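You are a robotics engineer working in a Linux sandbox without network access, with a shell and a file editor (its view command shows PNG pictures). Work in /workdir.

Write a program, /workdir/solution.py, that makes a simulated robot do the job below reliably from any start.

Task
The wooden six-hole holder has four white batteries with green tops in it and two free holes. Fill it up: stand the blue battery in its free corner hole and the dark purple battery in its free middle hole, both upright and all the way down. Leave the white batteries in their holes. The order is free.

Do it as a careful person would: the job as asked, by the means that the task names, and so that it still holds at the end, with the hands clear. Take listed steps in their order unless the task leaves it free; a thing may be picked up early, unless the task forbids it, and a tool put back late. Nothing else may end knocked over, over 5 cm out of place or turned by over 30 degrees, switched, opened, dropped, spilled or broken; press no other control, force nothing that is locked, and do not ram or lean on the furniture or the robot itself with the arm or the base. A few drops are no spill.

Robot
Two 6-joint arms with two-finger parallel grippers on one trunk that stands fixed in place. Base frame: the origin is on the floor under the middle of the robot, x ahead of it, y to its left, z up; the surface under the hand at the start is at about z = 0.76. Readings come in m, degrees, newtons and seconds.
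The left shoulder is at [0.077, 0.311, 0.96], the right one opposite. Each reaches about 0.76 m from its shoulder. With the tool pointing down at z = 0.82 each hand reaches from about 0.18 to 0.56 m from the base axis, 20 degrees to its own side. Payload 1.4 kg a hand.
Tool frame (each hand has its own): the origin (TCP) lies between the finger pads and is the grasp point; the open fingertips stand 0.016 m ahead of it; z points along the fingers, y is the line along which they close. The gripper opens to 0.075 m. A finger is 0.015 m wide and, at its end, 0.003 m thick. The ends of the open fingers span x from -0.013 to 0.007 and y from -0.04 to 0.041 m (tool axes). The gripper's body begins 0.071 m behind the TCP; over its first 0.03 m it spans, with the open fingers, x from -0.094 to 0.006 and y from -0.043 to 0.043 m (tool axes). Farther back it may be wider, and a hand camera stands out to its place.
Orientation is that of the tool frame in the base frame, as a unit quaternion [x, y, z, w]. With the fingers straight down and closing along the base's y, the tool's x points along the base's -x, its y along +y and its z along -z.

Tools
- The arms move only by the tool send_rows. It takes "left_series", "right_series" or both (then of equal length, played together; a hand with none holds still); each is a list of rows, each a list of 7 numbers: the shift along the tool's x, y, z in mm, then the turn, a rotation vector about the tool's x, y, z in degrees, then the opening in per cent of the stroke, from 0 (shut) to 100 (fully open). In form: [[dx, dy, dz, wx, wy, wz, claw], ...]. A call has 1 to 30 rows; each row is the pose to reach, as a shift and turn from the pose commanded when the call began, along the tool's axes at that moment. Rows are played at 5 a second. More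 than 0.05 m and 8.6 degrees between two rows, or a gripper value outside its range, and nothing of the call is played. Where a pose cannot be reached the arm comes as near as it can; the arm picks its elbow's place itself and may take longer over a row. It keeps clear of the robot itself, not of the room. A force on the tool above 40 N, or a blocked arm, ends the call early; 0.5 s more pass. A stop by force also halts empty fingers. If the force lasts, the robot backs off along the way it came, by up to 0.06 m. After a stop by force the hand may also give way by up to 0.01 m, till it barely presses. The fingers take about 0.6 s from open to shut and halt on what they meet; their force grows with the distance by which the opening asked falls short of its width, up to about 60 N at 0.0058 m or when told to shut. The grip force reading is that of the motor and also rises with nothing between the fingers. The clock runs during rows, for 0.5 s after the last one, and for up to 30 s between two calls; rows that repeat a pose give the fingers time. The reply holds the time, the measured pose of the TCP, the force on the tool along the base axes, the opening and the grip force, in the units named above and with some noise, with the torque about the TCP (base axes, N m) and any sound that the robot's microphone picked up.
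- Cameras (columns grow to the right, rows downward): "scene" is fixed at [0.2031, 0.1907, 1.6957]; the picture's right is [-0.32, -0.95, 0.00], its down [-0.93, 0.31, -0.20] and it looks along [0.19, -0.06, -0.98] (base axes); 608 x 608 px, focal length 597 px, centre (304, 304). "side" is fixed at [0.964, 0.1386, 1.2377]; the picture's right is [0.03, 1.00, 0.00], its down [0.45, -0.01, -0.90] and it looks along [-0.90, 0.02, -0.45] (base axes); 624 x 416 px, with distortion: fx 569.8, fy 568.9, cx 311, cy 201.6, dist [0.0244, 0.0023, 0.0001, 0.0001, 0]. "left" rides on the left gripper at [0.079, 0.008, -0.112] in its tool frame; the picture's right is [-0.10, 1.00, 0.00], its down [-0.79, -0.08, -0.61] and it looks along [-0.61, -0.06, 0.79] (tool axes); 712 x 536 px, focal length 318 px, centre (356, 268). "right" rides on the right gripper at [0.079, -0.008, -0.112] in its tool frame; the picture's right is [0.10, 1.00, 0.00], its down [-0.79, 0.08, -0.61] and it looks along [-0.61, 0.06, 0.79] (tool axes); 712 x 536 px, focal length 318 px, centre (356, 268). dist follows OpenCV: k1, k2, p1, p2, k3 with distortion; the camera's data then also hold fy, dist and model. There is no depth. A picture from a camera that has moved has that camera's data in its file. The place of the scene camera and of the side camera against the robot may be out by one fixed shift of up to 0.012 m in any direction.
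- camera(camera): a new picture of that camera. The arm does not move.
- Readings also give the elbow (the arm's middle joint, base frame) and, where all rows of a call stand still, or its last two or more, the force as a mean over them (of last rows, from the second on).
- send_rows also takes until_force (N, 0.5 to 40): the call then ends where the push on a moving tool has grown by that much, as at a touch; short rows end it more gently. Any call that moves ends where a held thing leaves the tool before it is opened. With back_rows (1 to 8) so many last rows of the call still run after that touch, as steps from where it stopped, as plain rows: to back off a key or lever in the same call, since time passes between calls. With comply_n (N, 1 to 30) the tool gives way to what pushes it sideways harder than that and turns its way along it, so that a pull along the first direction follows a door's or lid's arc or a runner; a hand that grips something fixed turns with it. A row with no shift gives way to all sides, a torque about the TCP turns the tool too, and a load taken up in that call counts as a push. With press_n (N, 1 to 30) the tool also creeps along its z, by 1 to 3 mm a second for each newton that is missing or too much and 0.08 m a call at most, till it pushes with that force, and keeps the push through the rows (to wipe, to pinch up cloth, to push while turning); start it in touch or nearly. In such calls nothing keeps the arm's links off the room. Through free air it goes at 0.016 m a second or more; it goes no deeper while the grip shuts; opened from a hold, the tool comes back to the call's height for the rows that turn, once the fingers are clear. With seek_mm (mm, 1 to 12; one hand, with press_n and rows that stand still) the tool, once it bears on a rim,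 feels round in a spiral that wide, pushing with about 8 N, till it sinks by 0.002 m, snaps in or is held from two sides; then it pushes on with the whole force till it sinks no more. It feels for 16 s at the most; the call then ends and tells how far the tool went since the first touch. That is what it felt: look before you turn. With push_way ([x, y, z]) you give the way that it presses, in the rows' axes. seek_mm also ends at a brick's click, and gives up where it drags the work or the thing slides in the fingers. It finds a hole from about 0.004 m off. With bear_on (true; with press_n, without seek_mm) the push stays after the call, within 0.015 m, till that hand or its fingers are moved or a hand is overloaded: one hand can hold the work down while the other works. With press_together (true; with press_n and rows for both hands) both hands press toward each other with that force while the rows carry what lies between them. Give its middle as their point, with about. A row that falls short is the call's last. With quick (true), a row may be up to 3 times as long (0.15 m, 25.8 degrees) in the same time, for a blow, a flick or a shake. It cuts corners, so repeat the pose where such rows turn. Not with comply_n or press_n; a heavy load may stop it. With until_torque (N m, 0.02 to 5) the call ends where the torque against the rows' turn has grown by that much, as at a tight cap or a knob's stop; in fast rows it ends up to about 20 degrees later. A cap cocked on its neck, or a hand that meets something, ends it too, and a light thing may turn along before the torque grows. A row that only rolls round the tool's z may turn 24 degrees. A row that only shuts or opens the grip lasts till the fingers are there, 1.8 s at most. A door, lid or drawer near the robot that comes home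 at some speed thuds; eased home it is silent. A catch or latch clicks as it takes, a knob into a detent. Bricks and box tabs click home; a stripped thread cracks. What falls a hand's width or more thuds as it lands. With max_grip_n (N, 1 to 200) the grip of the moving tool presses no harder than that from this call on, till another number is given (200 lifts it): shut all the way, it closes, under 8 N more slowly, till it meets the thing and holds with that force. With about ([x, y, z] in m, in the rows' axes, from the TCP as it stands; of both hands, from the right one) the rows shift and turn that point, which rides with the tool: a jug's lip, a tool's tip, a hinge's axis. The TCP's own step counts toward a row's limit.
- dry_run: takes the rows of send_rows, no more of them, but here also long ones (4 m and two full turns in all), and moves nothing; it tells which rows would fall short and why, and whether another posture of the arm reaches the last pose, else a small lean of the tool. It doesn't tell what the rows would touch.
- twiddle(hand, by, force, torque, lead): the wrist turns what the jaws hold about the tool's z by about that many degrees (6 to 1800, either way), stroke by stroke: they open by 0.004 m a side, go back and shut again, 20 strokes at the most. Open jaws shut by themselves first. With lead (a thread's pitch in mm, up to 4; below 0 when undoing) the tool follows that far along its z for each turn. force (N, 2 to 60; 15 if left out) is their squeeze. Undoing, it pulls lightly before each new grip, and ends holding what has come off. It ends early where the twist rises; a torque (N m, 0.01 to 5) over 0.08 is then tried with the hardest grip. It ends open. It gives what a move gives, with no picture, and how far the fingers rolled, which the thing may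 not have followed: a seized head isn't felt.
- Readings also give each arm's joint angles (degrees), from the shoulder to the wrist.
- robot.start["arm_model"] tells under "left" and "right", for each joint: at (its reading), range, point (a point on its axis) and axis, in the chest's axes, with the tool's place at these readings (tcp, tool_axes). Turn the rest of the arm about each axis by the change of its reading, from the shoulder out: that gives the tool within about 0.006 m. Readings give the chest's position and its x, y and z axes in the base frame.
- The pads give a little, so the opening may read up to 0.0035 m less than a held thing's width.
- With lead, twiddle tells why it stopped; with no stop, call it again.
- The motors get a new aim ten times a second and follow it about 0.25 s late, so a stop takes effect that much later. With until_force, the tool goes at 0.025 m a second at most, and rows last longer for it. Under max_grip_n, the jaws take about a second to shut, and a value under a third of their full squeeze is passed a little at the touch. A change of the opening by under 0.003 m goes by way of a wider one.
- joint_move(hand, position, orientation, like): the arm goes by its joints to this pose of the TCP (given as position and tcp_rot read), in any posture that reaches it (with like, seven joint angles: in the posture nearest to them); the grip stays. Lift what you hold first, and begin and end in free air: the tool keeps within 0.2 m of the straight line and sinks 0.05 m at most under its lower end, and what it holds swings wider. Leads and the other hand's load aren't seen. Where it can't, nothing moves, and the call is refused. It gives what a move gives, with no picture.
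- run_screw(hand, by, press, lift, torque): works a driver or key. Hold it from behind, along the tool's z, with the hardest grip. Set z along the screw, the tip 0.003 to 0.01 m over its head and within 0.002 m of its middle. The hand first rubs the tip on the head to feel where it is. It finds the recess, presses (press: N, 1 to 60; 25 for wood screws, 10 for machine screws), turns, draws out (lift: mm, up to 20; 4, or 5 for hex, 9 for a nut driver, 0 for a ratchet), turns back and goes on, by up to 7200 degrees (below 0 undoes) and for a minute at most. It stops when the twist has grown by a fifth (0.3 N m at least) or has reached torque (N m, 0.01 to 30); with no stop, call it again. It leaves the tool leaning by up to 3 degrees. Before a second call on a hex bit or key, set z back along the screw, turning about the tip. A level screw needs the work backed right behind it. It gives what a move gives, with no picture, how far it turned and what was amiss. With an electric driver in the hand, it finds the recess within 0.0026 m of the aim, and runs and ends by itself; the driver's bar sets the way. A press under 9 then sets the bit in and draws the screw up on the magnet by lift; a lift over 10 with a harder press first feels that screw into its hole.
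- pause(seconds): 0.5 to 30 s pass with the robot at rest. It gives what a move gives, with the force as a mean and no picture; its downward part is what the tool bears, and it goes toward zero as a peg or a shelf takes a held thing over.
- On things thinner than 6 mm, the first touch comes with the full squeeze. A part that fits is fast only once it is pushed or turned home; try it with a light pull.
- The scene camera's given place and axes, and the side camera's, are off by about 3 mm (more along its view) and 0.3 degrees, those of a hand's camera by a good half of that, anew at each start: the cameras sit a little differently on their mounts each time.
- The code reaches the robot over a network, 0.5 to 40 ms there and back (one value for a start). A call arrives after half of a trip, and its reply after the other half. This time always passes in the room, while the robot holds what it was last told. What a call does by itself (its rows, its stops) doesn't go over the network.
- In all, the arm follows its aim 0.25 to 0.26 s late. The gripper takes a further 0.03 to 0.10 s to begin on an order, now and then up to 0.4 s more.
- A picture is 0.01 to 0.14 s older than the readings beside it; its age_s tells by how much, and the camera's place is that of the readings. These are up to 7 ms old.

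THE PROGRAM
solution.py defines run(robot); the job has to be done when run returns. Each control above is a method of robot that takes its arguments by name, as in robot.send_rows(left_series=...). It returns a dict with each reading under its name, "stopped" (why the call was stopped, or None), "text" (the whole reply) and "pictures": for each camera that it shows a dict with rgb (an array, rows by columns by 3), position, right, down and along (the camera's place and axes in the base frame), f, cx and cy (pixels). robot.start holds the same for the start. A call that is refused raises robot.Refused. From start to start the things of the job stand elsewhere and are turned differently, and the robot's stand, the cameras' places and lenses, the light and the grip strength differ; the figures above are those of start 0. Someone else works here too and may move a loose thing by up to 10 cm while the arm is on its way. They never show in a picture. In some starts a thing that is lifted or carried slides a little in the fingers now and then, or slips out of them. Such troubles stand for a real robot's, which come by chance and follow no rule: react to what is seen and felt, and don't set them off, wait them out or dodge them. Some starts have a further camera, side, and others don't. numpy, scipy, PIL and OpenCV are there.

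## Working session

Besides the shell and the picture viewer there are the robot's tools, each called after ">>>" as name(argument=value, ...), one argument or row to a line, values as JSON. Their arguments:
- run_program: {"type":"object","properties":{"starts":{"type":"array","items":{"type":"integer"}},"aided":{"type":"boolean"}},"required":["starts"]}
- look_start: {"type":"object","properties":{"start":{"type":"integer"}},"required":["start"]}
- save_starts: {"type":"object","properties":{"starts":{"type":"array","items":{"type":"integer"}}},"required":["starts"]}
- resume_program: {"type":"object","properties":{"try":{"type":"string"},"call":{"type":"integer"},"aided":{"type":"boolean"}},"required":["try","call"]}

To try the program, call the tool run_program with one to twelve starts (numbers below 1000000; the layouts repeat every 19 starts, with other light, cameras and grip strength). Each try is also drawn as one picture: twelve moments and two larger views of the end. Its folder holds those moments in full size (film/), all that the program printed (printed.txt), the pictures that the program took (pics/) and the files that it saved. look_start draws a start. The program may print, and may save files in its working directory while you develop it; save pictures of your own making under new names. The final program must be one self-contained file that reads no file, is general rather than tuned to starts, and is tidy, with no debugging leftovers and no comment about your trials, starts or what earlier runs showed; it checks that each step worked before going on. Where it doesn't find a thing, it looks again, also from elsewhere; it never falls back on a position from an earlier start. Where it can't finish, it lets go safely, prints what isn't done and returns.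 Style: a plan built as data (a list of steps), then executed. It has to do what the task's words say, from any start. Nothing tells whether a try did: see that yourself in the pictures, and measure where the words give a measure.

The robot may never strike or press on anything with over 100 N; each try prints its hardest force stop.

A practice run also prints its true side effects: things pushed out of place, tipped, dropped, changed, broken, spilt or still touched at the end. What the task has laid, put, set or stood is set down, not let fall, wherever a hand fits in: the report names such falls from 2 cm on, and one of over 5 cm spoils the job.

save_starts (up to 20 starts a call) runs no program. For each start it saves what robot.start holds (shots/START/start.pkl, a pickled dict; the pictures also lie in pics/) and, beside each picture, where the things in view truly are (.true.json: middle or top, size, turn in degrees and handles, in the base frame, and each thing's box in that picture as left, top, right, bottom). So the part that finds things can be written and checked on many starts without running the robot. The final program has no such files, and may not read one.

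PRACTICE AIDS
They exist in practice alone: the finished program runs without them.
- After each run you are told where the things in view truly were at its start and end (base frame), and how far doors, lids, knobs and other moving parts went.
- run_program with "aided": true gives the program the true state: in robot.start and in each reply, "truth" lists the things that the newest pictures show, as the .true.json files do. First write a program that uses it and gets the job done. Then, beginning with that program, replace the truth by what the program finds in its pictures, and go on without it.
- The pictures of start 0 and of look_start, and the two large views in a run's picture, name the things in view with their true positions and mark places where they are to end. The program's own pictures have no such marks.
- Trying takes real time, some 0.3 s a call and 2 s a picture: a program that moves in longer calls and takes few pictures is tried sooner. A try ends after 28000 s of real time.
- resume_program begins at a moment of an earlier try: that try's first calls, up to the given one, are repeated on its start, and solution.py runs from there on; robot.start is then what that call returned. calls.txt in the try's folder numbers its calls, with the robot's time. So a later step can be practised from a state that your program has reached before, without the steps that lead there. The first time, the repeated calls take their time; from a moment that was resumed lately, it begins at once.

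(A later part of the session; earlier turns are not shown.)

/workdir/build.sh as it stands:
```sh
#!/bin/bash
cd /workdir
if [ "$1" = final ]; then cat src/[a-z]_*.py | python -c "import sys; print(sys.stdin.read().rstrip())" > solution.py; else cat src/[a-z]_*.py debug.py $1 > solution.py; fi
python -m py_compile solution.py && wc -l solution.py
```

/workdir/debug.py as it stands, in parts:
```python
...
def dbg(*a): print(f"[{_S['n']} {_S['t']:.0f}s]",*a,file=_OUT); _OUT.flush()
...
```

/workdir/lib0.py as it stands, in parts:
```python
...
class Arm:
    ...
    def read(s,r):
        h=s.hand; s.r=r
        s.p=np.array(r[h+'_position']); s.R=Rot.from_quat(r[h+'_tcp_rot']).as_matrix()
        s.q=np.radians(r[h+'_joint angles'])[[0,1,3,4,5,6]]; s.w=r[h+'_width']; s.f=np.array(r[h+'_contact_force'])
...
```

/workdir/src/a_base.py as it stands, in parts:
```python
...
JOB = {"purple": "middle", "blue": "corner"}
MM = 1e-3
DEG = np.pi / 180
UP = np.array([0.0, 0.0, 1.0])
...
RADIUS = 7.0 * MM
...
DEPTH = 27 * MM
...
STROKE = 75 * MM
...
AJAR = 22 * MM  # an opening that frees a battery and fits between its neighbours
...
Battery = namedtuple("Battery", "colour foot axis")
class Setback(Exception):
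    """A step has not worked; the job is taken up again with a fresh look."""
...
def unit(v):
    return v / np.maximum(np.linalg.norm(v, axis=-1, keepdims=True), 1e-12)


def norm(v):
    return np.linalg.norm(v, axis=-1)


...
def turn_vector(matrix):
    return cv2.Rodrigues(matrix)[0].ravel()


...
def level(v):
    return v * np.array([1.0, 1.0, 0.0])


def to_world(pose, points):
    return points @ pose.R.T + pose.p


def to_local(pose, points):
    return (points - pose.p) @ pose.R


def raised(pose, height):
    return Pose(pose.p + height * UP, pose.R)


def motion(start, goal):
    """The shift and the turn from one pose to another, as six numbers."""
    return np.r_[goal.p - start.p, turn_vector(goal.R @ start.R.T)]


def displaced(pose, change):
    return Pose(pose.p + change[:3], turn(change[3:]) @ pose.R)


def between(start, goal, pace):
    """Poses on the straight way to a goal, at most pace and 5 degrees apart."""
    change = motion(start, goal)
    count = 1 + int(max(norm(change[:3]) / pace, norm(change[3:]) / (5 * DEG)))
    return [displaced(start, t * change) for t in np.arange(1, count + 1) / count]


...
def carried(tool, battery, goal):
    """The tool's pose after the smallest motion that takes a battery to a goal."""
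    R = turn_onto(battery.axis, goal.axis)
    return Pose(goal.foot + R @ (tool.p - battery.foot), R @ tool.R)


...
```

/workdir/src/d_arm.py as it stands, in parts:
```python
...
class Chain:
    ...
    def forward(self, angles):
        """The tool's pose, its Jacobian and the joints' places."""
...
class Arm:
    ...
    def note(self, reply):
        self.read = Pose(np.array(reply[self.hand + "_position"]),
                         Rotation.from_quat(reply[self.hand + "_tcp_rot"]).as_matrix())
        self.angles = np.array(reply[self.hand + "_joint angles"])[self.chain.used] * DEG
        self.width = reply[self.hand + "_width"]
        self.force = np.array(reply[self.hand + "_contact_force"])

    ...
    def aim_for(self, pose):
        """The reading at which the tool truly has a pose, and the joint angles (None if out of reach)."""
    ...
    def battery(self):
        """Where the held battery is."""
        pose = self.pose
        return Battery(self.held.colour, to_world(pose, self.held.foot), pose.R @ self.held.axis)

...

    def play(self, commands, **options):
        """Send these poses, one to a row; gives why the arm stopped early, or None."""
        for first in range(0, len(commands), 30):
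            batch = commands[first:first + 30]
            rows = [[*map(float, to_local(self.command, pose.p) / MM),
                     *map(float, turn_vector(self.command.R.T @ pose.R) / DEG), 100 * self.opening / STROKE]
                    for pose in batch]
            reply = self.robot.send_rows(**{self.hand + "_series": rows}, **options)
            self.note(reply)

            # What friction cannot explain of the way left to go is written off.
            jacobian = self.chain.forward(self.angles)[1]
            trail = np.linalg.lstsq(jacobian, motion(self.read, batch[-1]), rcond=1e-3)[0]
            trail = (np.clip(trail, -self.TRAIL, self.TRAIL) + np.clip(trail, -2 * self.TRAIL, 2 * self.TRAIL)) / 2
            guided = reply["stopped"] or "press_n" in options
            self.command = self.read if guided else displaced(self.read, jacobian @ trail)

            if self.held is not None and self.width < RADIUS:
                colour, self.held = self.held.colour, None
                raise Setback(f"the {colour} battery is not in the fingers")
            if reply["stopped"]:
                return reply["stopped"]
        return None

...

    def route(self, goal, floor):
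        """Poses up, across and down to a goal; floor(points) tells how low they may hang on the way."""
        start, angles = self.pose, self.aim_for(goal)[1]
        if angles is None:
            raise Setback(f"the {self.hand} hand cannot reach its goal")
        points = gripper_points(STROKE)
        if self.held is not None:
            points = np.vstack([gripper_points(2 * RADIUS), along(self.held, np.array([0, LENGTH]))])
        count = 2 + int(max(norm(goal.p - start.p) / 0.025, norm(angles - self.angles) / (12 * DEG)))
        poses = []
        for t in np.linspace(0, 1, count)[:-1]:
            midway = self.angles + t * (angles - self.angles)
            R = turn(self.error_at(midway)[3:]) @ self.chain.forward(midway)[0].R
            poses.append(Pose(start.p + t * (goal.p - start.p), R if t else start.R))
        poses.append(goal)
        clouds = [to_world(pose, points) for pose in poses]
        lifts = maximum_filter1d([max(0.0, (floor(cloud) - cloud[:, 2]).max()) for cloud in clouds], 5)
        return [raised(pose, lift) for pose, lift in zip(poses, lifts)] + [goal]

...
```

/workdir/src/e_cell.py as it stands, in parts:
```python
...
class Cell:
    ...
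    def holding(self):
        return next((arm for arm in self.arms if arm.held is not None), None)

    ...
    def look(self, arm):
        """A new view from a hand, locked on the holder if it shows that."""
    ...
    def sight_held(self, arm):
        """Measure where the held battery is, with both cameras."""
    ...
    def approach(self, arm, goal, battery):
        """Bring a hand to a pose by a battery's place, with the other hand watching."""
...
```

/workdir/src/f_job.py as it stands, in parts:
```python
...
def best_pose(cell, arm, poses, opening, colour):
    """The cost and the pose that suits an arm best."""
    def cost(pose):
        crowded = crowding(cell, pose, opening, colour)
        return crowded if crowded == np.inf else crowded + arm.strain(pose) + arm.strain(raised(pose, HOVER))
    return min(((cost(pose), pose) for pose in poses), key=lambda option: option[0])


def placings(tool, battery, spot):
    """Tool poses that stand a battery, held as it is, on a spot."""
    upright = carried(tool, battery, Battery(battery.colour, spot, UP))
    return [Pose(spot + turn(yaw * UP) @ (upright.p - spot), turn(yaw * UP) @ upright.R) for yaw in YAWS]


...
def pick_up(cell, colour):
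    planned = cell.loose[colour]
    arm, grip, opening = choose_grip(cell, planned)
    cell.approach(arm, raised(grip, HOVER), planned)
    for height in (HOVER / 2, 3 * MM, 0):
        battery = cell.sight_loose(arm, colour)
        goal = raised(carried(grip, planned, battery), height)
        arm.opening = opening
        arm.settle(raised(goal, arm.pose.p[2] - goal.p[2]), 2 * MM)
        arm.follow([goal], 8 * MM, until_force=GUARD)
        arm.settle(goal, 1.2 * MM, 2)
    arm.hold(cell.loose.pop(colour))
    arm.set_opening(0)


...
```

```bash
cd /workdir; grep -v look runs/008_start1/dbg.txt | cut -c1-330 | head -36;  grep -E "REP|\] \[|sight" runs/008_start1/dbg.txt | cut -c1-260 | tail -28
```

```text
[1 3s]    mv l 12 [ 48.8  33.5  -8.8  11.7 -27.4  44.3 100. ] {} -> [263.6 157.7 975.3] F [ 1.9 -1.3  1.4] w 75.0 
[2 6s]    mv r 12 [ 29.9   8.5  23.3 -11.4 -27.9 -44.4 100. ] {} -> [ 263.4 -151.4  975.3] F [3.5 2.7 3.6] w 75.0 
[4 6s] SURVEY (array([335.3, -71.8, 790. ]), np.float64(1.3), {np.int64(2): 'white', np.int64(3): 'white', np.int64(4): 'white', np.int64(5): 'white'}, [array([350.3, -71.5, 790. ]), array([ 351. , -101.4,  790. ])]) ['purple foot [ 417.7 -136.   760.1] axis [-0.1 -0.2 57.3] ERR [-0.2 -0.2  0.1] truetilt 0', 'blue foot [419.8  3
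[4 6s] STEP pick_up purple
[4 6s]  grip right [ 417.6 -136.2  808.6] yaw 210 lean 0 0.0364 cpu 2.1
[5 14s]    mv l 18 [-47.  -64.3  69.8  21.4  -8.8  75.7 100. ] {} -> [270.1  61.  936.9] F [-3.6  3.  -1.7] w 75.0 
[5 14s]  watcher [277.9  56.1 924.8] yaw 51 lean -22 cam-spot [-87.5 294.7 210.7] goal [ 417.6 -136.2  858.6] yaw 210 lean 0 cpu 0.4
[6 16s]    mv r 10 [-41.1 -80.3 164.3   2.4  30.7  19.  100. ] {} -> [ 403.4 -124.2  858.5] F [0.1 1.4 1.1] w 75.0 
[8 16s]  sight purple foot [ 417.6 -136.3  760.1] axis [-0.  -0.2 57.3] ERR [-0.3 -0.4  0.1] truetilt 0 
[9 18s]    mv r 4 [ 1.1 -1.  24.8 -0.4  0.2  0.5 48.5] {'until_force': 16} -> [ 402.5 -124.4  832.9] F [-1.3  0.6  1.7] w 36.0 
[11 18s]  sight purple foot [ 417.5 -136.2  760.3] axis [ 0.  -0.2 57.3] ERR [-0.3 -0.4  0.3] truetilt 0 
[12 20s]    mv r 3 [-0.1  1.3 21.8 -0.2  0.1 -0.1 48.5] {'until_force': 16} -> [ 401.3 -122.9  811.2] F [0.4 0.6 1.9] w 36.0 
[14 20s]  sight purple foot [ 417.8 -136.2  760.1] axis [-0.3  0.1 57.3] ERR [-0.2 -0.3  0.1] truetilt 0 
[15 21s]    mv r 1 [-1.8  1.8  0.6  0.5 -0.6 -0.6 48.5] {'until_force': 16} -> [ 402.  -121.7  809.5] F [ 0.9 -0.1  1.5] w 36.0 
[16 22s]    mv r 2 [0. 0. 0. 0. 0. 0. 0.] {} -> [ 401.6 -121.1  808.3] F [ 0.5 -0.2  1.9] w 12.8 
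[17 24s]    mv l 5 [-67.9 -63.3 -10.4  -7.9   3.6 -18.7 100. ] {} -> [180.4  49.1 954.2] F [ 3.2 -4.2  2.8] w 75.0 
[17 24s]  watcher [196.4  44.4 944.7] yaw 70 lean -23 cam-spot [-140.2  231.1  199.1] goal [350.5 -71.6 863.9] yaw 195 lean 0 cpu 0.4
[18 26s]    mv r 7 [ 30.3  87.7 -48.3   0.3   1.1  15.2   0. ] {} -> [338.9 -56.5 863.3] F [ 0.6 -0.2  1.7] w 12.8 
[20 26s]  sight purple foot [352.2 -71.7 813.9] axis [ 0.   0.3 57.3] ERR [-0.1 -0.2 -0.1] truetilt 0 held [ 0.6  0.  47.4] [ -0.1   0.2 -57.3]
[21 27s]    mv r 3 [ 0.6  1.  17.4 -0.7 -0.1 -0.1  0. ] {} -> [336.7 -55.9 846.1] F [ 0.3 -0.8  1.6] w 12.8 
[22 28s]    mv r 1 [-2.4 -0.7 -1.6 -0.3 -1.4 -0.1  0. ] {} -> [336.3 -56.9 839.7] F [-0.4 -0.5 -0.7] w 12.8 
[23 29s]    mv r 1 [-1.   1.3 -2.4 -0.  -0.2 -0.2  0. ] {} -> [335.9 -56.7 840. ] F [ 0.3 -0.5 -1.5] w 12.8 
[24 29s]    mv r 1 [-0.1 -0.6  0.3  0.1  0.3 -0.   0. ] {} -> [335.9 -56.6 840. ] F [ 1.8 -0.3 -1.7] w 12.8 
[25 30s]    mv r 1 [-0.5  0.1 -1.7  0.  -0.  -0.   0. ] {} -> [335.9 -56.9 840.3] F [ 2.2  1.4 -1.6] w 12.8 
[26 30s] REP before [-0.6 -0.8  0.1] [0.2 0.2] true [ 0. -1. -0.] 0 H [0.323, -0.055, 0.775] 90.0
[27 50s]    mv r 2 [0. 0. 0. 0. 0. 0. 0.] {'seek_mm': 3, 'press_n': 4, 'push_way': [-0.0026750374917936556, -0.00162292151803105, 0.9999951051381022]} -> [339.  -56.5 812.4] F [1.1 1.  6.4] w 12.8 
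[27 50s] ["right joints allow a turn about the tool's z of: [90.0, -150.0]", 'the right tool went since the first touch: [0.0005, -0.0002, 0.0001]']
[28 50s] REP after [  0.1   0.5 -26.6] [ 1.1 -0.4] true [  1.   1. -27.] 1 H [0.323, -0.055, 0.775] 90.0
[29 52s]    mv r 10 [  1.9   4.3 -54.4  -0.4  -0.6  -0.6   0. ] {} -> [340.4 -57.  844.7] F [-0.2  0.4 -2.8] w 12.8 
[31 52s]  sight purple foot [353.5 -71.9 794.2] axis [ 0.5 -0.1 57.3] ERR [-0.6 -0.6  0.2] truetilt 1 held [ 0.4 -0.3 47.6] [  0.    0.3 -57.3]
[32 54s]    mv r 1 [ 5.8 -1.3  1.1  1.   0.2 -0.2  0. ] {} -> [338.5 -59.8 846. ] F [ 3.7  1.9 -0.5] w 12.8 
[33 54s]    mv r 1 [ 0.5  1.9  2.  -0.1  0.6  0.2  0. ] {} -> [337.  -59.6 846.2] F [ 1.3 -0.4 -0.3] w 12.8 
[34 55s]    mv r 1 [-2.8  2.  -4.6 -0.7 -0.8  0.1  0. ] {} -> [337.9 -59.  847.7] F [-1.  -1.  -2.4] w 12.8 
[35 56s]    mv r 1 [ 0.7  0.8  1.3 -0.2  0.2  0.2  0. ] {} -> [337.5 -58.4 847.6] F [ 1.8  1.6 -0.3] w 12.8 
[36 56s]    mv r 1 [ 3.4 -2.1 13.1  0.5  1.4  0.   0. ] {} -> [338.7 -56.7 844.2] F [0.9 0.4 1.9] w 12.8 
[37 57s]    mv r 1 [-1.4  0.3 -1.2 -0.1  0.   0.1  0. ] {} -> [337.6 -57.5 840.6] F [-3.5 -3.5  0.2] w 12.8 
[76 132s] REP before [-0.6  0.5  2.1] [0.1 0.1] true [-1.  1.  2.] 0 H [0.323, -0.055, 0.775] 90.0
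[77 150s] ["right joints allow a turn about the tool's z of: [90.0, -150.0]", 'the right tool went since the first touch: [0.0002, 0.0007, 0.0]']
[78 150s]   look r LOCK jump [ 0.4 -1.3  1.1] [ 0.   0.  -0.2] err [ 13.9 -16.3  -1.2] [-1.7 -2.4  3.2]
[78 150s] REP after [3.9 4.8 0.3] [-1.1 -1.1] true [4. 4. 1.] 2 H [0.323, -0.054, 0.775] 90.0
[80 151s]   look r LOCK jump [ 0.3  0.2 -0.8] [ 0.1 -0.  -0. ] err [ 14.1 -15.8  -2.3] [-1.7 -2.4  3.1]
[81 151s]   look l LOCK jump [-0.  -0.2  0.1] [-0.  -0.  -0.1] err [ 18.8  -3.3 -13.7] [ 4.3  1.4 -0.2]
[81 151s]  sight purple foot [356.5 -64.  794.4] axis [-1.1 -1.9 57.3] ERR [-0.1  0.5  0.4] truetilt 2 held [ 0.6  0.2 47.4] [ -0.1  -0.2 -57.3]
[88 156s]   look r LOCK jump [-0.2  0.2  0. ] [0. 0. 0.] err [ 14.1 -15.5  -2.7] [-1.6 -2.3  3.3]
[88 156s] REP before [-2.9  0.8  1.3] [0.4 0.2] true [-2.  1.  1.] 0 H [0.323, -0.054, 0.775] 90.0
[89 174s] ["right joints allow a turn about the tool's z of: [90.0, -150.0]", 'the right tool went since the first touch: [0.0002, 0.0007, -0.0001]']
[90 174s]   look r LOCK jump [ 0.4 -0.9  1. ] [-0.1 -0.  -0. ] err [ 14.3 -16.4  -1.5] [-1.6 -2.4  3.2]
[90 174s] REP after [-0.1  4.1  0.4] [ 0.  -0.5] true [ 0.  3. -0.] 1 H [0.323, -0.054, 0.775] 90.0
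[92 176s]   look r LOCK jump [ 0.1  0.3 -0.6] [ 0. -0. -0.] err [ 14.4 -16.1  -2.2] [-1.6 -2.4  3.2]
[93 176s]   look l LOCK jump [ 0.1 -0.1  0.1] [-0. -0. -0.] err [ 18.9  -3.4 -13.6] [ 4.2  1.4 -0.2]
[93 176s]  sight purple foot [351.7 -67.2 791.9] axis [-0.5  0.1 57.3] ERR [-0.7  0.2 -0.1] truetilt 1 held [ 0.5 -0.  47.5] [ -0.1   0.2 -57.3]
[98 179s]   look r LOCK jump [-1.   1.1  0. ] [-0.   0.1  0.2] err [ 13.6 -15.   -2.1] [-1.7 -2.3  3.4]
[98 179s] REP before [-1.1  1.5  3.2] [-0.2 -0.1] true [-1.  1.  3.] 0 H [0.323, -0.054, 0.775] 90.0
[99 197s] ["right joints allow a turn about the tool's z of: [90.0, -150.0]", 'the right tool went since the first touch: [-0.001, 0.0014, 0.0001]']
[100 197s]   look r LOCK jump [ 1.3 -1.6  0.7] [-0.1 -0.1 -0.2] err [ 15.4 -17.4  -1.2] [-1.7 -2.4  3.2]
[100 197s] REP after [-1.3  2.3  0.6] [-1.   0.9] true [-2.  2.  1.] 1 H [0.323, -0.054, 0.775] 90.0
[102 198s]   look r LOCK jump [-0.4  0.9 -1. ] [ 0.1 -0.  -0.1] err [ 14.7 -16.2  -2.6] [-1.6 -2.5  3.1]
[103 198s]   look l LOCK jump [ 0.1 -0.1  0. ] [-0. -0. -0.] err [ 19.   -3.5 -13.6] [ 4.2  1.3 -0.2]
[103 198s]  sight purple foot [347.5 -62.2 794.9] axis [-0.6  0.3 57.3] ERR [-0.8  0.5 -0.1] truetilt 1 held [ 0.8 -0.1 47.4] [ -0.4   0.5 -57.3]
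[112 205s]   look r LOCK jump [-0.8 -0.1 -0.2] [-0.   0.1  0.1] err [ 13.4 -15.5  -2.5] [-1.7 -2.3  3.3]
[112 205s] REP before [-1.5  0.9  2.8] [-0.1  0. ] true [-1.  1.  3.] 1 H [0.323, -0.054, 0.775] 90.0
[113 223s] ["right joints allow a turn about the tool's z of: [90.0, -150.0]", 'the right tool went since the first touch: [-0.0011, 0.0011, 0.0002]']
[114 223s]   look r LOCK jump [ 0.8 -0.6  0.8] [-0.1 -0.1 -0.1] err [ 15.4 -17.6  -1. ] [-1.8 -2.5  3.1]
[114 223s] REP after [0.4 2.7 0.7] [-1.8  0.7] true [0. 3. 1.] 2 H [0.323, -0.054, 0.775] 90.0
```

```bash
cd /workdir; grep -E "REP" runs/008_start1/dbg.txt | cut -c1-100; grep -E "mv r" runs/008_start1/dbg.txt | sed -n '22,62p' | sed "s/{.*}//" | cut -c1-130
```

```text
[26 30s] REP before [-0.6 -0.8  0.1] [0.2 0.2] true [ 0. -1. -0.] 0 H [0.323, -0.055, 0.775] 90.0
[28 50s] REP after [  0.1   0.5 -26.6] [ 1.1 -0.4] true [  1.   1. -27.] 1 H [0.323, -0.055, 0.775] 
[40 59s] REP before [ 1.3 -1.3  2.1] [0.2 0.2] true [ 2. -1.  2.] 0 H [0.323, -0.055, 0.775] 90.0
[42 77s] REP after [3.9 1.8 0.3] [-0.7 -0.5] true [4. 2. 1.] 1 H [0.323, -0.055, 0.775] 90.0
[51 82s] REP before [0.2 1.2 4.1] [-0.1 -0.1] true [0. 1. 3.] 1 H [0.323, -0.055, 0.775] 90.0
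[53 100s] REP after [-0.8  1.4  0.8] [-1.6 -0.1] true [-1.  2.  1.] 2 H [0.323, -0.055, 0.775] 90.0
[63 106s] REP before [-0.1  0.1  3.5] [ 0.2 -0.1] true [0. 0. 3.] 1 H [0.323, -0.055, 0.775] 90.0
[65 124s] REP after [1.9 2.8 0.6] [-2.1 -0.3] true [1. 3. 1.] 2 H [0.323, -0.055, 0.775] 90.0
[76 132s] REP before [-0.6  0.5  2.1] [0.1 0.1] true [-1.  1.  2.] 0 H [0.323, -0.055, 0.775] 90.0
[78 150s] REP after [3.9 4.8 0.3] [-1.1 -1.1] true [4. 4. 1.] 2 H [0.323, -0.054, 0.775] 90.0
[88 156s] REP before [-2.9  0.8  1.3] [0.4 0.2] true [-2.  1.  1.] 0 H [0.323, -0.054, 0.775] 90.0
[90 174s] REP after [-0.1  4.1  0.4] [ 0.  -0.5] true [ 0.  3. -0.] 1 H [0.323, -0.054, 0.775] 90.0
[98 179s] REP before [-1.1  1.5  3.2] [-0.2 -0.1] true [-1.  1.  3.] 0 H [0.323, -0.054, 0.775] 90.0
[100 197s] REP after [-1.3  2.3  0.6] [-1.   0.9] true [-2.  2.  1.] 1 H [0.323, -0.054, 0.775] 90.0
[112 205s] REP before [-1.5  0.9  2.8] [-0.1  0. ] true [-1.  1.  3.] 1 H [0.323, -0.054, 0.775] 90.
[114 223s] REP after [0.4 2.7 0.7] [-1.8  0.7] true [0. 3. 1.] 2 H [0.323, -0.054, 0.775] 90.0
[39 59s]    mv r 1 [-0.7 -0.3  0.2 -0.1 -0.2  0.5  0. ]  -> [338.  -57.  842.6] F [ 3.7  2.2 -1.8] w 12.8 
[41 77s]    mv r 2 [0. 0. 0. 0. 0. 0. 0.]  -> [340.5 -54.5 839.6] F [-4.2 -3.2  6. ] w 12.8 
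[43 78s]    mv r 5 [ -1.1   1.9 -27.3  -0.4  -0.7  -0.4   0. ]  -> [342.7 -52.2 847.4] F [ 3.5  1.3 -2. ] w 12.8 
[46 79s]    mv r 1 [11.5 -2.7  3.8  0.5  1.8 -0.2  0. ]  -> [336.  -55.5 845.1] F [ 5.1  4.1 -1. ] w 12.8 
[47 80s]    mv r 1 [-1.8 -0.8 -1.2  0.1 -0.6  0.2  0. ]  -> [335.3 -56.9 843.6] F [ 0.9  0.3 -1.1] w 12.8 
[48 81s]    mv r 1 [-1.7  1.8 -3.7 -0.3 -0.3  0.1  0. ]  -> [335.5 -56.4 845.1] F [ 1.2  0.9 -2.5] w 12.8 
[49 81s]    mv r 1 [-0.5  0.2 -1.7  0.1 -0.2  0.1  0. ]  -> [336.2 -55.9 847.2] F [ 2.9  1.6 -1. ] w 12.8 
[50 82s]    mv r 1 [ 3.6 -2.7 15.3  0.7  1.4 -0.1  0. ]  -> [336.1 -56.  843.3] F [-5.9 -3.7  1.3] w 12.8 
[52 100s]    mv r 2 [0. 0. 0. 0. 0. 0. 0.]  -> [333.7 -53.8 839.8] F [-2.7 -4.5  5.8] w 12.8 
[54 101s]    mv r 5 [ -1.3   1.3 -27.   -0.3  -0.7  -0.4   0. ]  -> [328.2 -53.  849.7] F [-1.9 -2.  -2.2] w 12.8 
[57 102s]    mv r 2 [-4.2 -6.1 12.1 -0.1  1.9  0.   0. ]  -> [330.1 -55.2 840.6] F [-4.7 -2.2 -0.8] w 12.8 
[58 103s]    mv r 2 [ -6.5  -1.7 -10.4  -0.4  -1.9  -0.3   0. ]  -> [335.3 -56.5 843.6] F [-1.7  0.6 -3. ] w 12.8 
[59 104s]    mv r 1 [ 0.1 -0.1 -1.4  0.1 -0.5  0.2  0. ]  -> [336.  -56.7 844.1] F [-0.5  0.  -2.2] w 12.8 
[60 105s]    mv r 1 [-0.3  0.2 -2.2  0.  -0.4 -0.2  0. ]  -> [337.7 -56.2 846.7] F [ 1.6  2.  -2.2] w 12.8 
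[61 106s]    mv r 1 [ 1.7 -1.1 10.   0.1  0.9 -0.1  0. ]  -> [339.4 -55.  844.7] F [2.2 0.8 1.4] w 12.8 
[62 106s]    mv r 1 [ 1.1 -0.2 -1.6  0.2 -0.2  0.   0. ]  -> [337.6 -56.6 843.6] F [2.2 2.8 0.2] w 12.8 
[64 124s]    mv r 2 [0. 0. 0. 0. 0. 0. 0.]  -> [335.9 -52.2 839.4] F [-2.5 -4.5  5.4] w 12.8 
[66 126s]    mv r 5 [ -1.7   1.1 -27.4  -0.3  -0.7  -0.3   0. ]  -> [331.7 -49.4 849.4] F [-1.9 -3.6 -2.9] w 12.8 
[69 127s]    mv r 2 [ 0.9 -8.5 11.6 -0.   3.   0.2  0. ]  -> [331.2 -54.7 841.5] F [-4.9 -2.4 -0.5] w 12.8 
[70 128s]    mv r 2 [-4.7 -1.4 -9.6 -0.1 -1.7 -0.7  0. ]  -> [333.9 -57.  842.3] F [ 0.6  1.1 -2.2] w 12.8 
[71 129s]    mv r 1 [-1.5  1.4 -3.7  0.1 -0.8  0.2  0. ]  -> [336.4 -55.9 845.7] F [ 2.4  3.  -3.2] w 12.8 
[72 129s]    mv r 1 [ 1.7 -1.7  0.2  0.1  0.2  0.2  0. ]  -> [337.1 -55.3 848.6] F [ 0.  -0.4 -0.9] w 12.8 
[73 130s]    mv r 1 [ 1.6 -1.8 13.7  0.6  1.1 -0.2  0. ]  -> [338.1 -55.7 844. ] F [-0.8  0.6  1.8] w 12.8 
[74 131s]    mv r 1 [-0.4  1.5 -1.2 -0.2  0.1  0.2  0. ]  -> [335.4 -57.3 841.1] F [-3.9 -3.8 -0.6] w 12.8 
[75 132s]    mv r 1 [-3.7  1.7 -8.8 -0.7 -1.6 -0.2  0. ]  -> [336.7 -56.3 842.6] F [ 3.5  3.8 -1.9] w 12.8 
[77 150s]    mv r 2 [0. 0. 0. 0. 0. 0. 0.]  -> [339.8 -51.3 839.1] F [ 0.4 -0.4 10.5] w 12.8 
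[79 151s]    mv r 5 [ -1.5   1.6 -27.9  -0.3  -0.8  -0.3   0. ]  -> [342.  -49.6 844.1] F [-4.6 -3.8  0.7] w 12.8 
[82 153s]    mv r 2 [ 9.7 -2.4 -1.6  1.8  1.9  0.2  0. ]  -> [334.2 -54.3 845.8] F [-5.2 -4.8 -0.4] w 12.8 
[83 153s]    mv r 1 [ 0.3 -2.1 -0.7 -0.2  0.2 -0.1  0. ]  -> [334.8 -54.8 845.8] F [-0.9 -0.7 -0.7] w 12.8 
[84 154s]    mv r 1 [ 2.  -0.5 10.7  0.3  0.7  0.2  0. ]  -> [334.3 -55.9 840.3] F [-6.2 -3.1  3. ] w 12.8 
[85 155s]    mv r 1 [-2.9  2.4 -7.3 -0.3 -1.1 -0.2  0. ]  -> [333.1 -54.9 840.8] F [-2.  -1.1 -1. ] w 12.8 
[86 156s]    mv r 1 [-1.3 -1.5 -0.6 -0.  -0.3  0.1  0. ]  -> [334.3 -55.6 841. ] F [-3.6 -2.8 -1.2] w 12.8 
[87 156s]    mv r 1 [ 1.   1.2 -0.7 -0.1 -0.  -0.1  0. ]  -> [334.1 -54.9 841.4] F [-1.5 -1.4 -0.6] w 12.8 
[89 174s]    mv r 2 [0. 0. 0. 0. 0. 0. 0.]  -> [336.4 -51.2 839.3] F [-3.9 -3.2  9.4] w 12.8 
[91 176s]    mv r 5 [ -1.1   1.1 -27.4  -0.3  -0.8  -0.3   0. ]  -> [337.3 -51.1 841.6] F [-2.3 -2.   0. ] w 12.8 
[94 177s]    mv r 1 [ 5.9 -6.  -2.1  0.2  1.2  0.2  0. ]  -> [335.6 -54.3 842.5] F [ 6.1  5.3 -1.9] w 12.8 
[95 178s]    mv r 1 [-0.7 -0.6 -3.9 -0.2 -0.3  0.   0. ]  -> [333.7 -57.1 843.1] F [-0.9  0.6 -1.7] w 12.8 
[96 178s]    mv r 1 [-1.7  0.8 -2.8 -0.5 -0.7  0.   0. ]  -> [335.8 -56.5 846.3] F [ 1.5  1.7 -2.4] w 12.8 
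[97 179s]    mv r 1 [ 2.6 -0.3 13.1  0.4  1.3  0.2  0. ]  -> [335.9 -55.1 842.8] F [ 0.2 -0.1  1.6] w 12.8 
[99 197s]    mv r 2 [0. 0. 0. 0. 0. 0. 0.]  -> [333.2 -51.1 839.3] F [-3.  -5.9 10.6] w 12.8 
[101 198s]    mv r 5 [ -1.6   0.  -27.4  -0.3  -0.8  -0.3   0. ]  -> [332.9 -45.8 844.9] F [-3.6 -2.7 -1. ] w 12.8 
```

```bash
cd /workdir; python - <<'EOF'
p='src/d_arm.py'; s=open(p).read()
i=s.index("    def play("); j=s.index("    def route(")
s=s[:i]+'''    def joint_motion(self, change, angles):
        return np.linalg.lstsq(self.chain.forward(angles)[1], change, rcond=1e-3)[0]

    def trail(self):
        """How far each joint lies behind its command."""
        return self.joint_motion(motion(self.read, self.command), self.angles)

    def play(self, commands, **options):
        """Send these poses, one to a row."""
        for first in range(0, len(commands), 30):
            batch = commands[first:first + 30]
            rows = [[*map(float, to_local(self.command, pose.p) / MM),
                     *map(float, turn_vector(self.command.R.T @ pose.R) / DEG), 100 * self.opening / STROKE]
                    for pose in batch]
            reply = self.robot.send_rows(**{self.hand + "_series": rows}, **options)
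            self.note(reply)
            self.command = self.read if reply["stopped"] else batch[-1]
            if self.held is not None and self.width < RADIUS:
                colour, self.held = self.held.colour, None
                raise Setback(f"the {colour} battery is not in the fingers")
            if reply["stopped"]:
                raise Setback(f"the {self.hand} arm has stopped ({reply['stopped']})")

    def set_opening(self, opening):
        self.opening = opening
        self.play([self.command] * 2)

    def push(self, poses, pace, **options):
        """Aim straight through poses, by at most pace to a row, leading each joint by what it trails."""
        before, angles, commands = self.read, self.angles, []
        lead = np.clip(self.trail(), -0.7 * self.TRAIL, 0.7 * self.TRAIL)
        for pose in poses:
            aim, reached = self.aim_for(pose)
            if norm(motion(before, aim)) > 2 * MM or (pose is poses[-1] and not commands):
                angles = angles if reached is None else reached
                way = np.clip(self.joint_motion(motion(before, aim), angles) / (0.15 * DEG), -1, 1)
                lead = way * self.TRAIL + (1 - abs(way)) * lead
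                offset = self.chain.forward(angles)[1] @ lead
                commands += [displaced(row, offset) for row in between(before, aim, pace)]
                before = aim
        self.play(commands, **options)

    def follow(self, poses, pace=30 * MM, **options):
        """Go through free air; there, what friction cannot explain of a miss is allowed for from now on."""
        self.push(poses, pace, **options)
        trail = np.mean([np.clip(self.trail(), -k * self.TRAIL, k * self.TRAIL) for k in (1, 2)], 0)
        self.command = displaced(self.read, self.chain.forward(self.angles)[1] @ trail)

    def settle(self, pose, point, tolerance, tries=3):
        """Work off a small miss at a point that the tool would carry there; spares the sticky shoulder."""
        for _ in range(tries):
            present = self.pose
            if norm((point - to_world(present, to_local(pose, point))) * (1, 1, 0.5)) < tolerance:
                break
            hinge = self.chain.forward(self.angles)[1][3:, 1]
            pitch = np.r_[np.cross(hinge, pose.p - point), hinge]
            angle = -self.joint_motion(motion(present, pose), self.angles)[1] / self.joint_motion(pitch, self.angles)[1]
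            self.follow([displaced(pose, angle * pitch) if abs(angle) < 1.5 * DEG else pose], 8 * MM)

'''+s[j:]
open(p,'w').write(s)
p='src/f_job.py'; s=open(p).read()
s=s.replace('''        arm.settle(raised(goal, arm.pose.p[2] - goal.p[2]), 2 * MM)
''','''        above = raised(goal, arm.pose.p[2] - goal.p[2])
        arm.settle(above, above.p, 2.5 * MM)
''')
s=s.replace("arm.settle(goal, 1.2 * MM, 2)","arm.settle(goal, goal.p, 1.2 * MM, 2)")
open(p,'w').write(s)
EOF
cat > e5.py <<'EOF'

def insert(cell, colour):
    arm, scenery = cell.holding(), cell.scenery
    mouth = scenery.mouth(JOB[colour]); rng=np.random.default_rng(1)
    cost, pose = best_pose(cell, arm, placings(arm.pose, arm.battery(), mouth - DEPTH * UP), AJAR, colour)
    cell.approach(arm, raised(pose, DEPTH + 25 * MM), Battery(colour, mouth, UP))
    out=unit(level(mouth-arm.chain.points[0])); F=np.array([out,np.cross(UP,out),UP])
    def to(d,e,h,t):
        foot=mouth+np.array([d,e,h])@F*MM
        return carried(arm.pose, arm.battery(), Battery(colour, foot, UP*np.cos(t*DEG)-out*np.sin(t*DEG))),foot
    def rep(tag):
        cell.look(arm); b=arm.battery(); T=_S['truth']
        dbg('REP',tag,F@(b.foot-mouth)/MM,(F@b.axis)[:2]/DEG,'F',arm.force,'truez',round((T[colour]['centre'][2]-.815)/MM),T[colour]['tilt'],'H',T['H']['centre'],T['H']['yaw'])
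    for k in range(10):
        cell.sight_held(arm)
        e=(0,1,-1,2,-2)[k%5]; t=(12,18)[k//5]
        arm.follow([to(3,e,14,t)[0],to(3,e,6,t)[0]],8*MM); rep('  hover')
        arm.settle(*to(3,e,5,t),.8*MM)
        rep(f'before e={e} t={t}')
        arm.push([to(*w)[0] for w in ((3,e,-3,t-1),(-2,e,-5,t*.7),(-1,e,-6,t*.35),(0,e,-7,0))],2*MM)
        rep('after')
        b=F@(arm.battery().foot-mouth)/MM
        arm.follow([to(b[0],b[1],20,0)[0]],5*MM)
    raise Setback('end')
EOF
./build.sh e5.py
```

```text
1399 solution.py
```

>>> run_program(
  starts=[1,4],
  aided=true,
)

```text
start 1: the program ran to its end; ended at 109 s after 123 calls; force stops 0; side effects: cell task is still touched; picture: runs/009_start1/film.png
truly, at the start (base frame, m): zinc carbon battery middle [0.41, 0.075, 0.767], turned -180.0 degrees; wooden battery holder front left hole top [0.338, -0.085, 0.763], turned 90.0 degrees; alkaline battery middle [0.404, -0.121, 0.785], turned -148.0 degrees; wooden battery holder front middle hole top [0.338, -0.055, 0.763], turned 90.0 degrees; square wooden frame middle [0.326, 0.123, 0.761], turned 90.0 degrees; rechargeable battery middle [0.308, -0.085, 0.788], turned 90.0 degrees; rechargeable battery middle [0.308, -0.055, 0.788], turned 90.0 degrees; rechargeable battery middle [0.308, -0.025, 0.788], turned 90.0 degrees; rechargeable battery middle [0.338, -0.025, 0.788], turned 90.0 degrees; wooden battery holder middle [0.323, -0.055, 0.775], turned 90.0 degrees; paper label middle [0.523, 0.128, 0.76], turned 90.0 degrees; fourth label right end middle [0.523, 0.151, 0.76], turned to -0.0 degrees (shut -150.0, open 150.0); fourth label left end middle [0.523, 0.106, 0.76], turned to -0.0 degrees (shut -150.0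, open 150.0); motor rig first spring contact middle [0.396, 0.342, 0.775], slid to -0.0 (shut 0.0, open 0.004); torch head middle [0.56, 0.25, 0.821], turned 90.0 degrees; first label right end middle [0.483, -0.204, 0.76], turned to -0.0 degrees (shut -150.0, open 150.0)
truly, at the end (base frame, m): zinc carbon battery middle [0.41, 0.075, 0.767], turned -180.0 degrees; wooden battery holder front left hole top [0.338, -0.085, 0.763], turned 90.0 degrees; alkaline battery middle [0.343, -0.053, 0.833], turned -164.0 degrees; wooden battery holder front middle hole top [0.338, -0.055, 0.763], turned 90.0 degrees; rechargeable battery middle [0.338, -0.025, 0.788], turned 90.0 degrees; rechargeable battery middle [0.308, -0.055, 0.788], turned 90.0 degrees; rechargeable battery middle [0.308, -0.025, 0.788], turned 90.0 degrees; rechargeable battery middle [0.308, -0.085, 0.788], turned 90.0 degrees; wooden battery holder middle [0.323, -0.055, 0.775], turned 90.0 degrees; long wooden template middle [0.504, -0.05, 0.761], turned 90.0 degrees; square wooden frame middle [0.326, 0.123, 0.761], turned 90.0 degrees; second label right end middle [0.526, -0.088, 0.76], turned to -0.0 degrees (shut -150.0, open 150.0); third label left end middle [0.526, -0.012, 0.76], turned to -0.0 degrees (shut -150.0, open 150.0); paper label middle [0.526, -0.11, 0.76], turned 90.0 degrees; paper label middle [0.526, 0.01, 0.76], turned 90.0 degrees; second label left end middle [0.526, -0.132, 0.76], turned to -0.0 degrees (shut -150.0, open 150.0)
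truly, parts that move: fourth label right end turns from -150 (shut) to 150 (open) degrees: -0 at the start, -0 to -0 on the way, -0 at the end; fourth label left end turns from -150 (shut) to 150 (open) degrees: -0 at the start, -0 to -0 on the way, -0 at the end; motor rig first spring contact slides from 0 (shut) to 4 (open) mm: -0 at the start, -0 to -0 on the way, -0 at the end; first label right end turns from -150 (shut) to 150 (open) degrees: -0 at the start, -0 to -0 on the way, -0 at the end; motor rig second spring contact slides from 0 (shut) to 4 (open) mm: -0 at the start, -0 to -0 on the way, -0 at the end; propeller turns from 0 (shut) to 360 (open) degrees: -0 at the start, -0 to -0 on the way, -0 at the end; first label left end turns from -150 (shut) to 150 (open) degrees: -0 at the start, -0 to -0 on the way, -0 at the end; third label right end turns from -150 (shut) to 150 (open) degrees: -0 at the start, -0 to -0 on the way, -0 at the end
Setback: end.

start 4: the program ran to its end; ended at 117 s after 124 calls; force stops 0; side effects: cell task is still touched; picture: runs/009_start4/film.png
truly, at the start (base frame, m): zinc carbon battery middle [0.41, 0.075, 0.767], turned -180.0 degrees; wooden battery holder front left hole top [0.338, -0.085, 0.763], turned 90.0 degrees; alkaline battery middle [0.439, -0.009, 0.785], turned 77.0 degrees; wooden battery holder front middle hole top [0.338, -0.055, 0.763], turned 90.0 degrees; propeller middle [0.342, 0.44, 0.826], turned to -0.0 degrees (shut 0.0, open 360.0); rechargeable battery middle [0.308, -0.085, 0.788], turned 90.0 degrees; rechargeable battery middle [0.308, -0.055, 0.788], turned 90.0 degrees; rechargeable battery middle [0.308, -0.025, 0.788], turned 90.0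 degrees; wooden battery holder middle [0.323, -0.055, 0.775], turned 90.0 degrees; rechargeable battery middle [0.338, -0.025, 0.788], turned 90.0 degrees; motor switch middle [0.395, 0.434, 0.795], turned to -0.0 degrees (shut 0.0, open 34.0); motor test rig middle [0.36, 0.4, 0.801], turned 90.0 degrees; motor rig second spring contact middle [0.344, 0.372, 0.775], slid to -0.0 (shut 0.0, open 0.004); motor rig first spring contact middle [0.396, 0.342, 0.775], slid to -0.0 (shut 0.0, open 0.004); wooden panel middle [0.23, 0.59, 0.763], turned 93.0 degrees; first label right end middle [0.483, -0.203, 0.76], turned to -0.0 degrees (shut -150.0, open 150.0)
truly, at the end (base frame, m): zinc carbon battery middle [0.41, 0.075, 0.767], turned -180.0 degrees; wooden battery holder front left hole top [0.339, -0.084, 0.763], turned 90.0 degrees; alkaline battery middle [0.341, -0.061, 0.833], turned 77.0 degrees; wooden battery holder front middle hole top [0.339, -0.054, 0.763], turned 90.0 degrees; rechargeable battery middle [0.309, -0.054, 0.788], turned 90.0 degrees; rechargeable battery middle [0.339, -0.024, 0.788], turned 90.0 degrees; rechargeable battery middle [0.309, -0.084, 0.788], turned 90.0 degrees; rechargeable battery middle [0.308, -0.024, 0.788], turned 90.0 degrees; wooden battery holder middle [0.324, -0.054, 0.775], turned 90.0 degrees; first label left end middle [0.483, -0.248, 0.76], turned to -0.0 degrees (shut -150.0, open 150.0); paper label middle [0.483, -0.226, 0.76], turned 90.0 degrees; long wooden template middle [0.504, -0.05, 0.761], turned 90.0 degrees; first label right end middle [0.483, -0.203, 0.76], turned to -0.0 degrees (shut -150.0, open 150.0); square wooden frame middle [0.326, 0.123, 0.761], turned 90.0 degrees; second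 label right end middle [0.526, -0.087, 0.76], turned to -0.0 degrees (shut -150.0, open 150.0); third label left end middle [0.526, -0.012, 0.76], turned to -0.0 degrees (shut -150.0, open 150.0)
truly, parts that move: propeller turns from 0 (shut) to 360 (open) degrees: -0 at the start, -0 to -0 on the way, -0 at the end; motor switch turns from 0 (shut) to 34 (open) degrees: -0 at the start, -0 to -0 on the way, -0 at the end; motor rig second spring contact slides from 0 (shut) to 4 (open) mm: -0 at the start, -0 to -0 on the way, -0 at the end; motor rig first spring contact slides from 0 (shut) to 4 (open) mm: -0 at the start, -0 to -0 on the way, -0 at the end; first label right end turns from -150 (shut) to 150 (open) degrees: -0 at the start, -0 to -0 on the way, -0 at the end; second label left end turns from -150 (shut) to 150 (open) degrees: -0 at the start, -0 to -0 on the way, -0 at the end; first label left end turns from -150 (shut) to 150 (open) degrees: -0 at the start, -0 to -0 on the way, -0 at the end; third label left end turns from -150 (shut) to 150 (open) degrees: -0 at the start, -0 to -0 on the way, -0 at the end
Setback: end.
```

```bash
cd /workdir; grep -hE "REP [ba]|SETB|Error" runs/009_start*/dbg.txt | cut -c1-150; grep -h "hover" runs/009_start4/dbg.txt | cut -c1-60
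```

```text
[30 33s] REP before e=0 t=12 [ 3.3 -0.7  5.2] [-11.4  -0.1] F [ 1.9 -0.2  0.3] truez 5 11 H [0.323, -0.055, 0.775] 90.0
[32 36s] REP after [ 2.5 -0.4  0.7] [-0.7  0.2] F [-2.9 -3.5  4.7] truez 0 1 H [0.323, -0.055, 0.775] 90.0
[39 40s] REP before e=1 t=12 [2.6 0.2 4.8] [-11.6  -0.1] F [2.2 2.1 1.9] truez 3 12 H [0.323, -0.055, 0.775] 90.0
[41 43s] REP after [1.6 0.6 1.7] [-0.8 -0. ] F [-5.9 -5.8  5.7] truez 0 1 H [0.323, -0.055, 0.775] 90.0
[50 49s] REP before e=-1 t=12 [ 2.5 -0.8  4.1] [-11.7  -0. ] F [-3.2 -1.2 -0.9] truez 3 12 H [0.323, -0.055, 0.775] 90.0
[52 52s] REP after [ 3.5 -0.2  1. ] [-0.7 -0.3] F [-0.1  0.5  3.4] truez 1 2 H [0.323, -0.055, 0.775] 90.0
[59 56s] REP before e=2 t=12 [1.6 2.  4.3] [-11.7  -0.2] F [1.  1.2 1.8] truez 3 12 H [0.323, -0.055, 0.775] 90.0
[61 59s] REP after [2.8 1.2 0.9] [-1.  0.] F [-3.1 -2.8  4.4] truez 0 1 H [0.323, -0.055, 0.775] 90.0
[70 64s] REP before e=-2 t=12 [ 3.1 -2.3  4.7] [-11.9  -0. ] F [ 0.4  0.6 -0.1] truez 4 12 H [0.323, -0.055, 0.775] 90.0
[72 67s] REP after [ 3.7 -0.1  1. ] [-1.2 -0.5] F [-3.2 -2.2  3.5] truez 1 1 H [0.323, -0.055, 0.775] 90.0
[78 71s] REP before e=0 t=18 [ 3.8 -0.5  5.2] [-17.9  -0.1] F [-0.5  0.5  2.5] truez 4 18 H [0.323, -0.055, 0.775] 90.0
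[80 74s] REP after [ 1.1 -0.2  0.8] [-0.4  0.1] F [-6.1 -4.2  4.3] truez 0 1 H [0.323, -0.055, 0.775] 90.0
[89 80s] REP before e=1 t=18 [1.9 1.3 3.9] [-17.7  -0.1] F [-4.3 -2.9 -0.1] truez 3 18 H [0.323, -0.055, 0.775] 90.0
[91 83s] REP after [2.8 0.8 0.6] [-0.7 -0.1] F [-6.8 -4.5  1.6] truez 0 1 H [0.323, -0.055, 0.775] 90.0
[100 88s] REP before e=-1 t=18 [ 3.9 -1.4  5.1] [-18.1   0.1] F [-0.6 -1.2  0.7] truez 5 18 H [0.323, -0.055, 0.775] 90.0
[102 92s] REP after [ 0.4  0.4 -8.6] [0.1 0.1] F [-6.7 -4.5  0. ] truez -7 0 H [0.323, -0.055, 0.775] 90.0
[109 96s] REP before e=2 t=18 [2.6 1.9 5.7] [-17.7   0.2] F [ 1.4 -0.1  1.2] truez 4 18 H [0.323, -0.055, 0.775] 90.0
[111 99s] REP after [4.  1.4 1. ] [-1.5 -0. ] F [-0.9 -1.   3. ] truez 1 2 H [0.323, -0.055, 0.775] 90.0
[120 105s] REP before e=-2 t=18 [ 2.1 -1.8  4.1] [-17.5  -0.1] F [-3.5 -2.1 -0.4] truez 3 17 H [0.323, -0.055, 0.775] 90.0
[122 108s] REP after [ 4.5 -0.1  1.2] [-1.6 -0.5] F [-4.3 -2.2  3.1] truez 1 2 H [0.323, -0.055, 0.775] 90.0
[123 110s] SETBACK end
[33 40s] REP before e=0 t=12 [ 3.5 -0.1  5.4] [-11.2   0. ] F [-2.8  3.6 -0.1] truez 5 11 H [0.323, -0.055, 0.775] 90.0
[35 44s] REP after [ 3.7 -0.1  0.5] [-1.1  0. ] F [-5.3  6.7  3.3] truez 0 1 H [0.323, -0.055, 0.775] 90.0
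[44 49s] REP before e=1 t=12 [ 3.4 -0.6  5.1] [-12.    0.1] F [-2.8  3.1 -0.1] truez 4 12 H [0.323, -0.055, 0.775] 90.0
[46 52s] REP after [ 1.5 -0.3  0.7] [-0.7  0.5] F [-4.   4.9  4. ] truez 0 0 H [0.323, -0.055, 0.775] 90.0
[53 56s] REP before e=-1 t=12 [ 2.2 -0.6  5.2] [-11.9   0. ] F [ 2.6 -2.   0.8] truez 5 12 H [0.323, -0.055, 0.775] 90.0
[55 59s] REP after [ 0.8  0.2 -7.2] [-0.2 -0. ] F [-5.5  7.8  0.4] truez -7 1 H [0.323, -0.055, 0.775] 90.0
[62 64s] REP before e=2 t=12 [3.3 2.3 6.3] [-12.2  -0.2] F [ 0.1 -1.7  0.6] truez 6 12 H [0.323, -0.055, 0.775] 90.0
[64 67s] REP after [4.1 1.2 0.6] [-1.5  0.4] F [-4.   4.1  2.7] truez 1 2 H [0.323, -0.055, 0.775] 90.0
[71 71s] REP before e=-2 t=12 [ 2.5 -1.5  4.5] [-12.2  -0.2] F [ 1.5 -0.3  1.6] truez 4 12 H [0.323, -0.055, 0.775] 90.0
[73 74s] REP after [ 4.5 -1.3  0.8] [-1.1 -0.1] F [-4.3  5.   2.4] truez 1 1 H [0.323, -0.055, 0.775] 90.0
[80 78s] REP before e=0 t=18 [ 2.8 -0.2  5.9] [-17.5   0. ] F [-1.1  0.2  0.8] truez 5 18 H [0.323, -0.055, 0.775] 90.0
[82 81s] REP after [ 2.6 -0.4  0.5] [-1.1  0.4] F [-5.6  8.6  2.4] truez 0 1 H [0.323, -0.055, 0.775] 90.0
[89 86s] REP before e=1 t=18 [2.1 0.8 4.3] [-18.2  -0. ] F [ 0.7 -1.2  1.8] truez 3 18 H [0.323, -0.055, 0.775] 90.0
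[91 89s] REP after [ 0.4  0.6 -6.4] [-0.   0.3] F [-4.   4.2 -0.3] truez -6 0 H [0.324, -0.055, 0.775] 90.0
[99 94s] REP before e=-1 t=18 [ 2.9 -0.2  4.7] [-18.4  -0.2] F [0.7 0.7 1.3] truez 4 19 H [0.324, -0.054, 0.775] 90.0
[101 98s] REP after [ 3.1 -0.3  0.5] [-0.9  0.1] F [-1.7  2.9  1.4] truez 0 1 H [0.324, -0.054, 0.775] 90.0
[110 103s] REP before e=2 t=18 [2.2 2.2 4.4] [-18.3   0. ] F [-1.1  0.5 -0.6] truez 3 18 H [0.324, -0.054, 0.775] 90.0
[112 107s] REP after [5.3 1.4 0.8] [-1.4  0.4] F [-5.4  6.9  0.7] truez 1 1 H [0.324, -0.054, 0.775] 90.0
[121 112s] REP before e=-2 t=18 [ 3.7 -2.5  5. ] [-18.7  -0.1] F [ 1.5 -0.5  0.3] truez 4 19 H [0.324, -0.054, 0.775] 90.0
[123 116s] REP after [ 6.4 -2.   0.7] [-1.8  0.1] F [-4.3  7.2  1.7] truez 1 2 H [0.324, -0.054, 0.775] 90.0
[124 117s] SETBACK end
[29 38s] REP   hover [2.3 2.5 2.3] [-11.5  -0.4] F [ 1.3 -2.
[40 47s] REP   hover [3.6 1.1 6.6] [-11.9  -0.4] F [ 0.3 -0.
[51 55s] REP   hover [3.4 0.8 7.9] [-11.9  -0.4] F [ 1.6 -0.
[60 63s] REP   hover [3.4 0.7 8.1] [-12.   -0.1] F [-0.6  1.
[69 70s] REP   hover [2.3 0.3 7.2] [-11.9  -0.2] F [-1.1  2.
[78 77s] REP   hover [ 2.5 -2.7  6. ] [-17.4   0.1] F [-0.2 
[87 85s] REP   hover [5.1 0.8 9.2] [-18.3  -0.2] F [-1.4  1.
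[96 93s] REP   hover [5.2 2.2 9.3] [-18.2  -0.4] F [-1.7  2.
[106 101s] REP   hover [3.8 1.1 9.4] [-17.9  -0.1] F [-0.7 -
[117 110s] REP   hover [ 3.7  0.6 10.2] [-18.   -0.2] F [0.7
```

```bash
cd /workdir; python - <<'EOF'
p='src/d_arm.py'; s=open(p).read()
i=s.index("    def settle("); j=s.index("    def route(")
s=s[:i]+'''    def sparing(self, pose, point, limit):
        """The pose pitched about a point so that the sticky shoulder can rest, if a small pitch will do."""
        hinge = self.chain.forward(self.angles)[1][3:, 1]
        pitch = np.r_[np.cross(hinge, pose.p - point), hinge]
        needed, rate = (self.joint_motion(change, self.angles)[1] for change in (motion(self.pose, pose), pitch))
        return displaced(pose, -needed / rate * pitch) if abs(needed) < limit * abs(rate) else pose

    def settle(self, pose, point, tolerance, tries=3):
        """Work off a small miss at a point that the tool has with it in that pose."""
        for _ in range(tries):
            if norm((point - to_world(self.pose, to_local(pose, point))) * (1, 1, 0.5)) < tolerance:
                break
            self.follow([self.sparing(pose, point, 1.5 * DEG)], 8 * MM)

'''+s[j:]
open(p,'w').write(s)
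s=open('e5.py').read()
s=s.replace("t=(12,18)[k//5]","t=20; h=(-1.5,-3)[k//5]")
s=s.replace("to(3,e,14,t)[0],to(3,e,6,t)[0]","to(3,e,14,t)[0],to(3,e,7,t)[0]")
s=s.replace("arm.settle(*to(3,e,5,t),.8*MM)","arm.settle(*to(2.5,e,4,t),.8*MM)")
s=s.replace("t={t}","h={h}")
s=s.replace("""        arm.push([to(*w)[0] for w in ((3,e,-3,t-1),(-2,e,-5,t*.7),(-1,e,-6,t*.35),(0,e,-7,0))],2*MM)
""","""        arm.push([arm.sparing(*to(*w),9) for w in ((2,e,h,t),(-7,e,h-1,t))],2*MM)
        rep('b caught')
        arm.push([to(*w)[0] for w in ((-1,e,-6,13),(0,e,-9,0))],2*MM)
""")
open('e5.py','w').write(s)
EOF
./build.sh e5.py
```

```text
1404 solution.py
```

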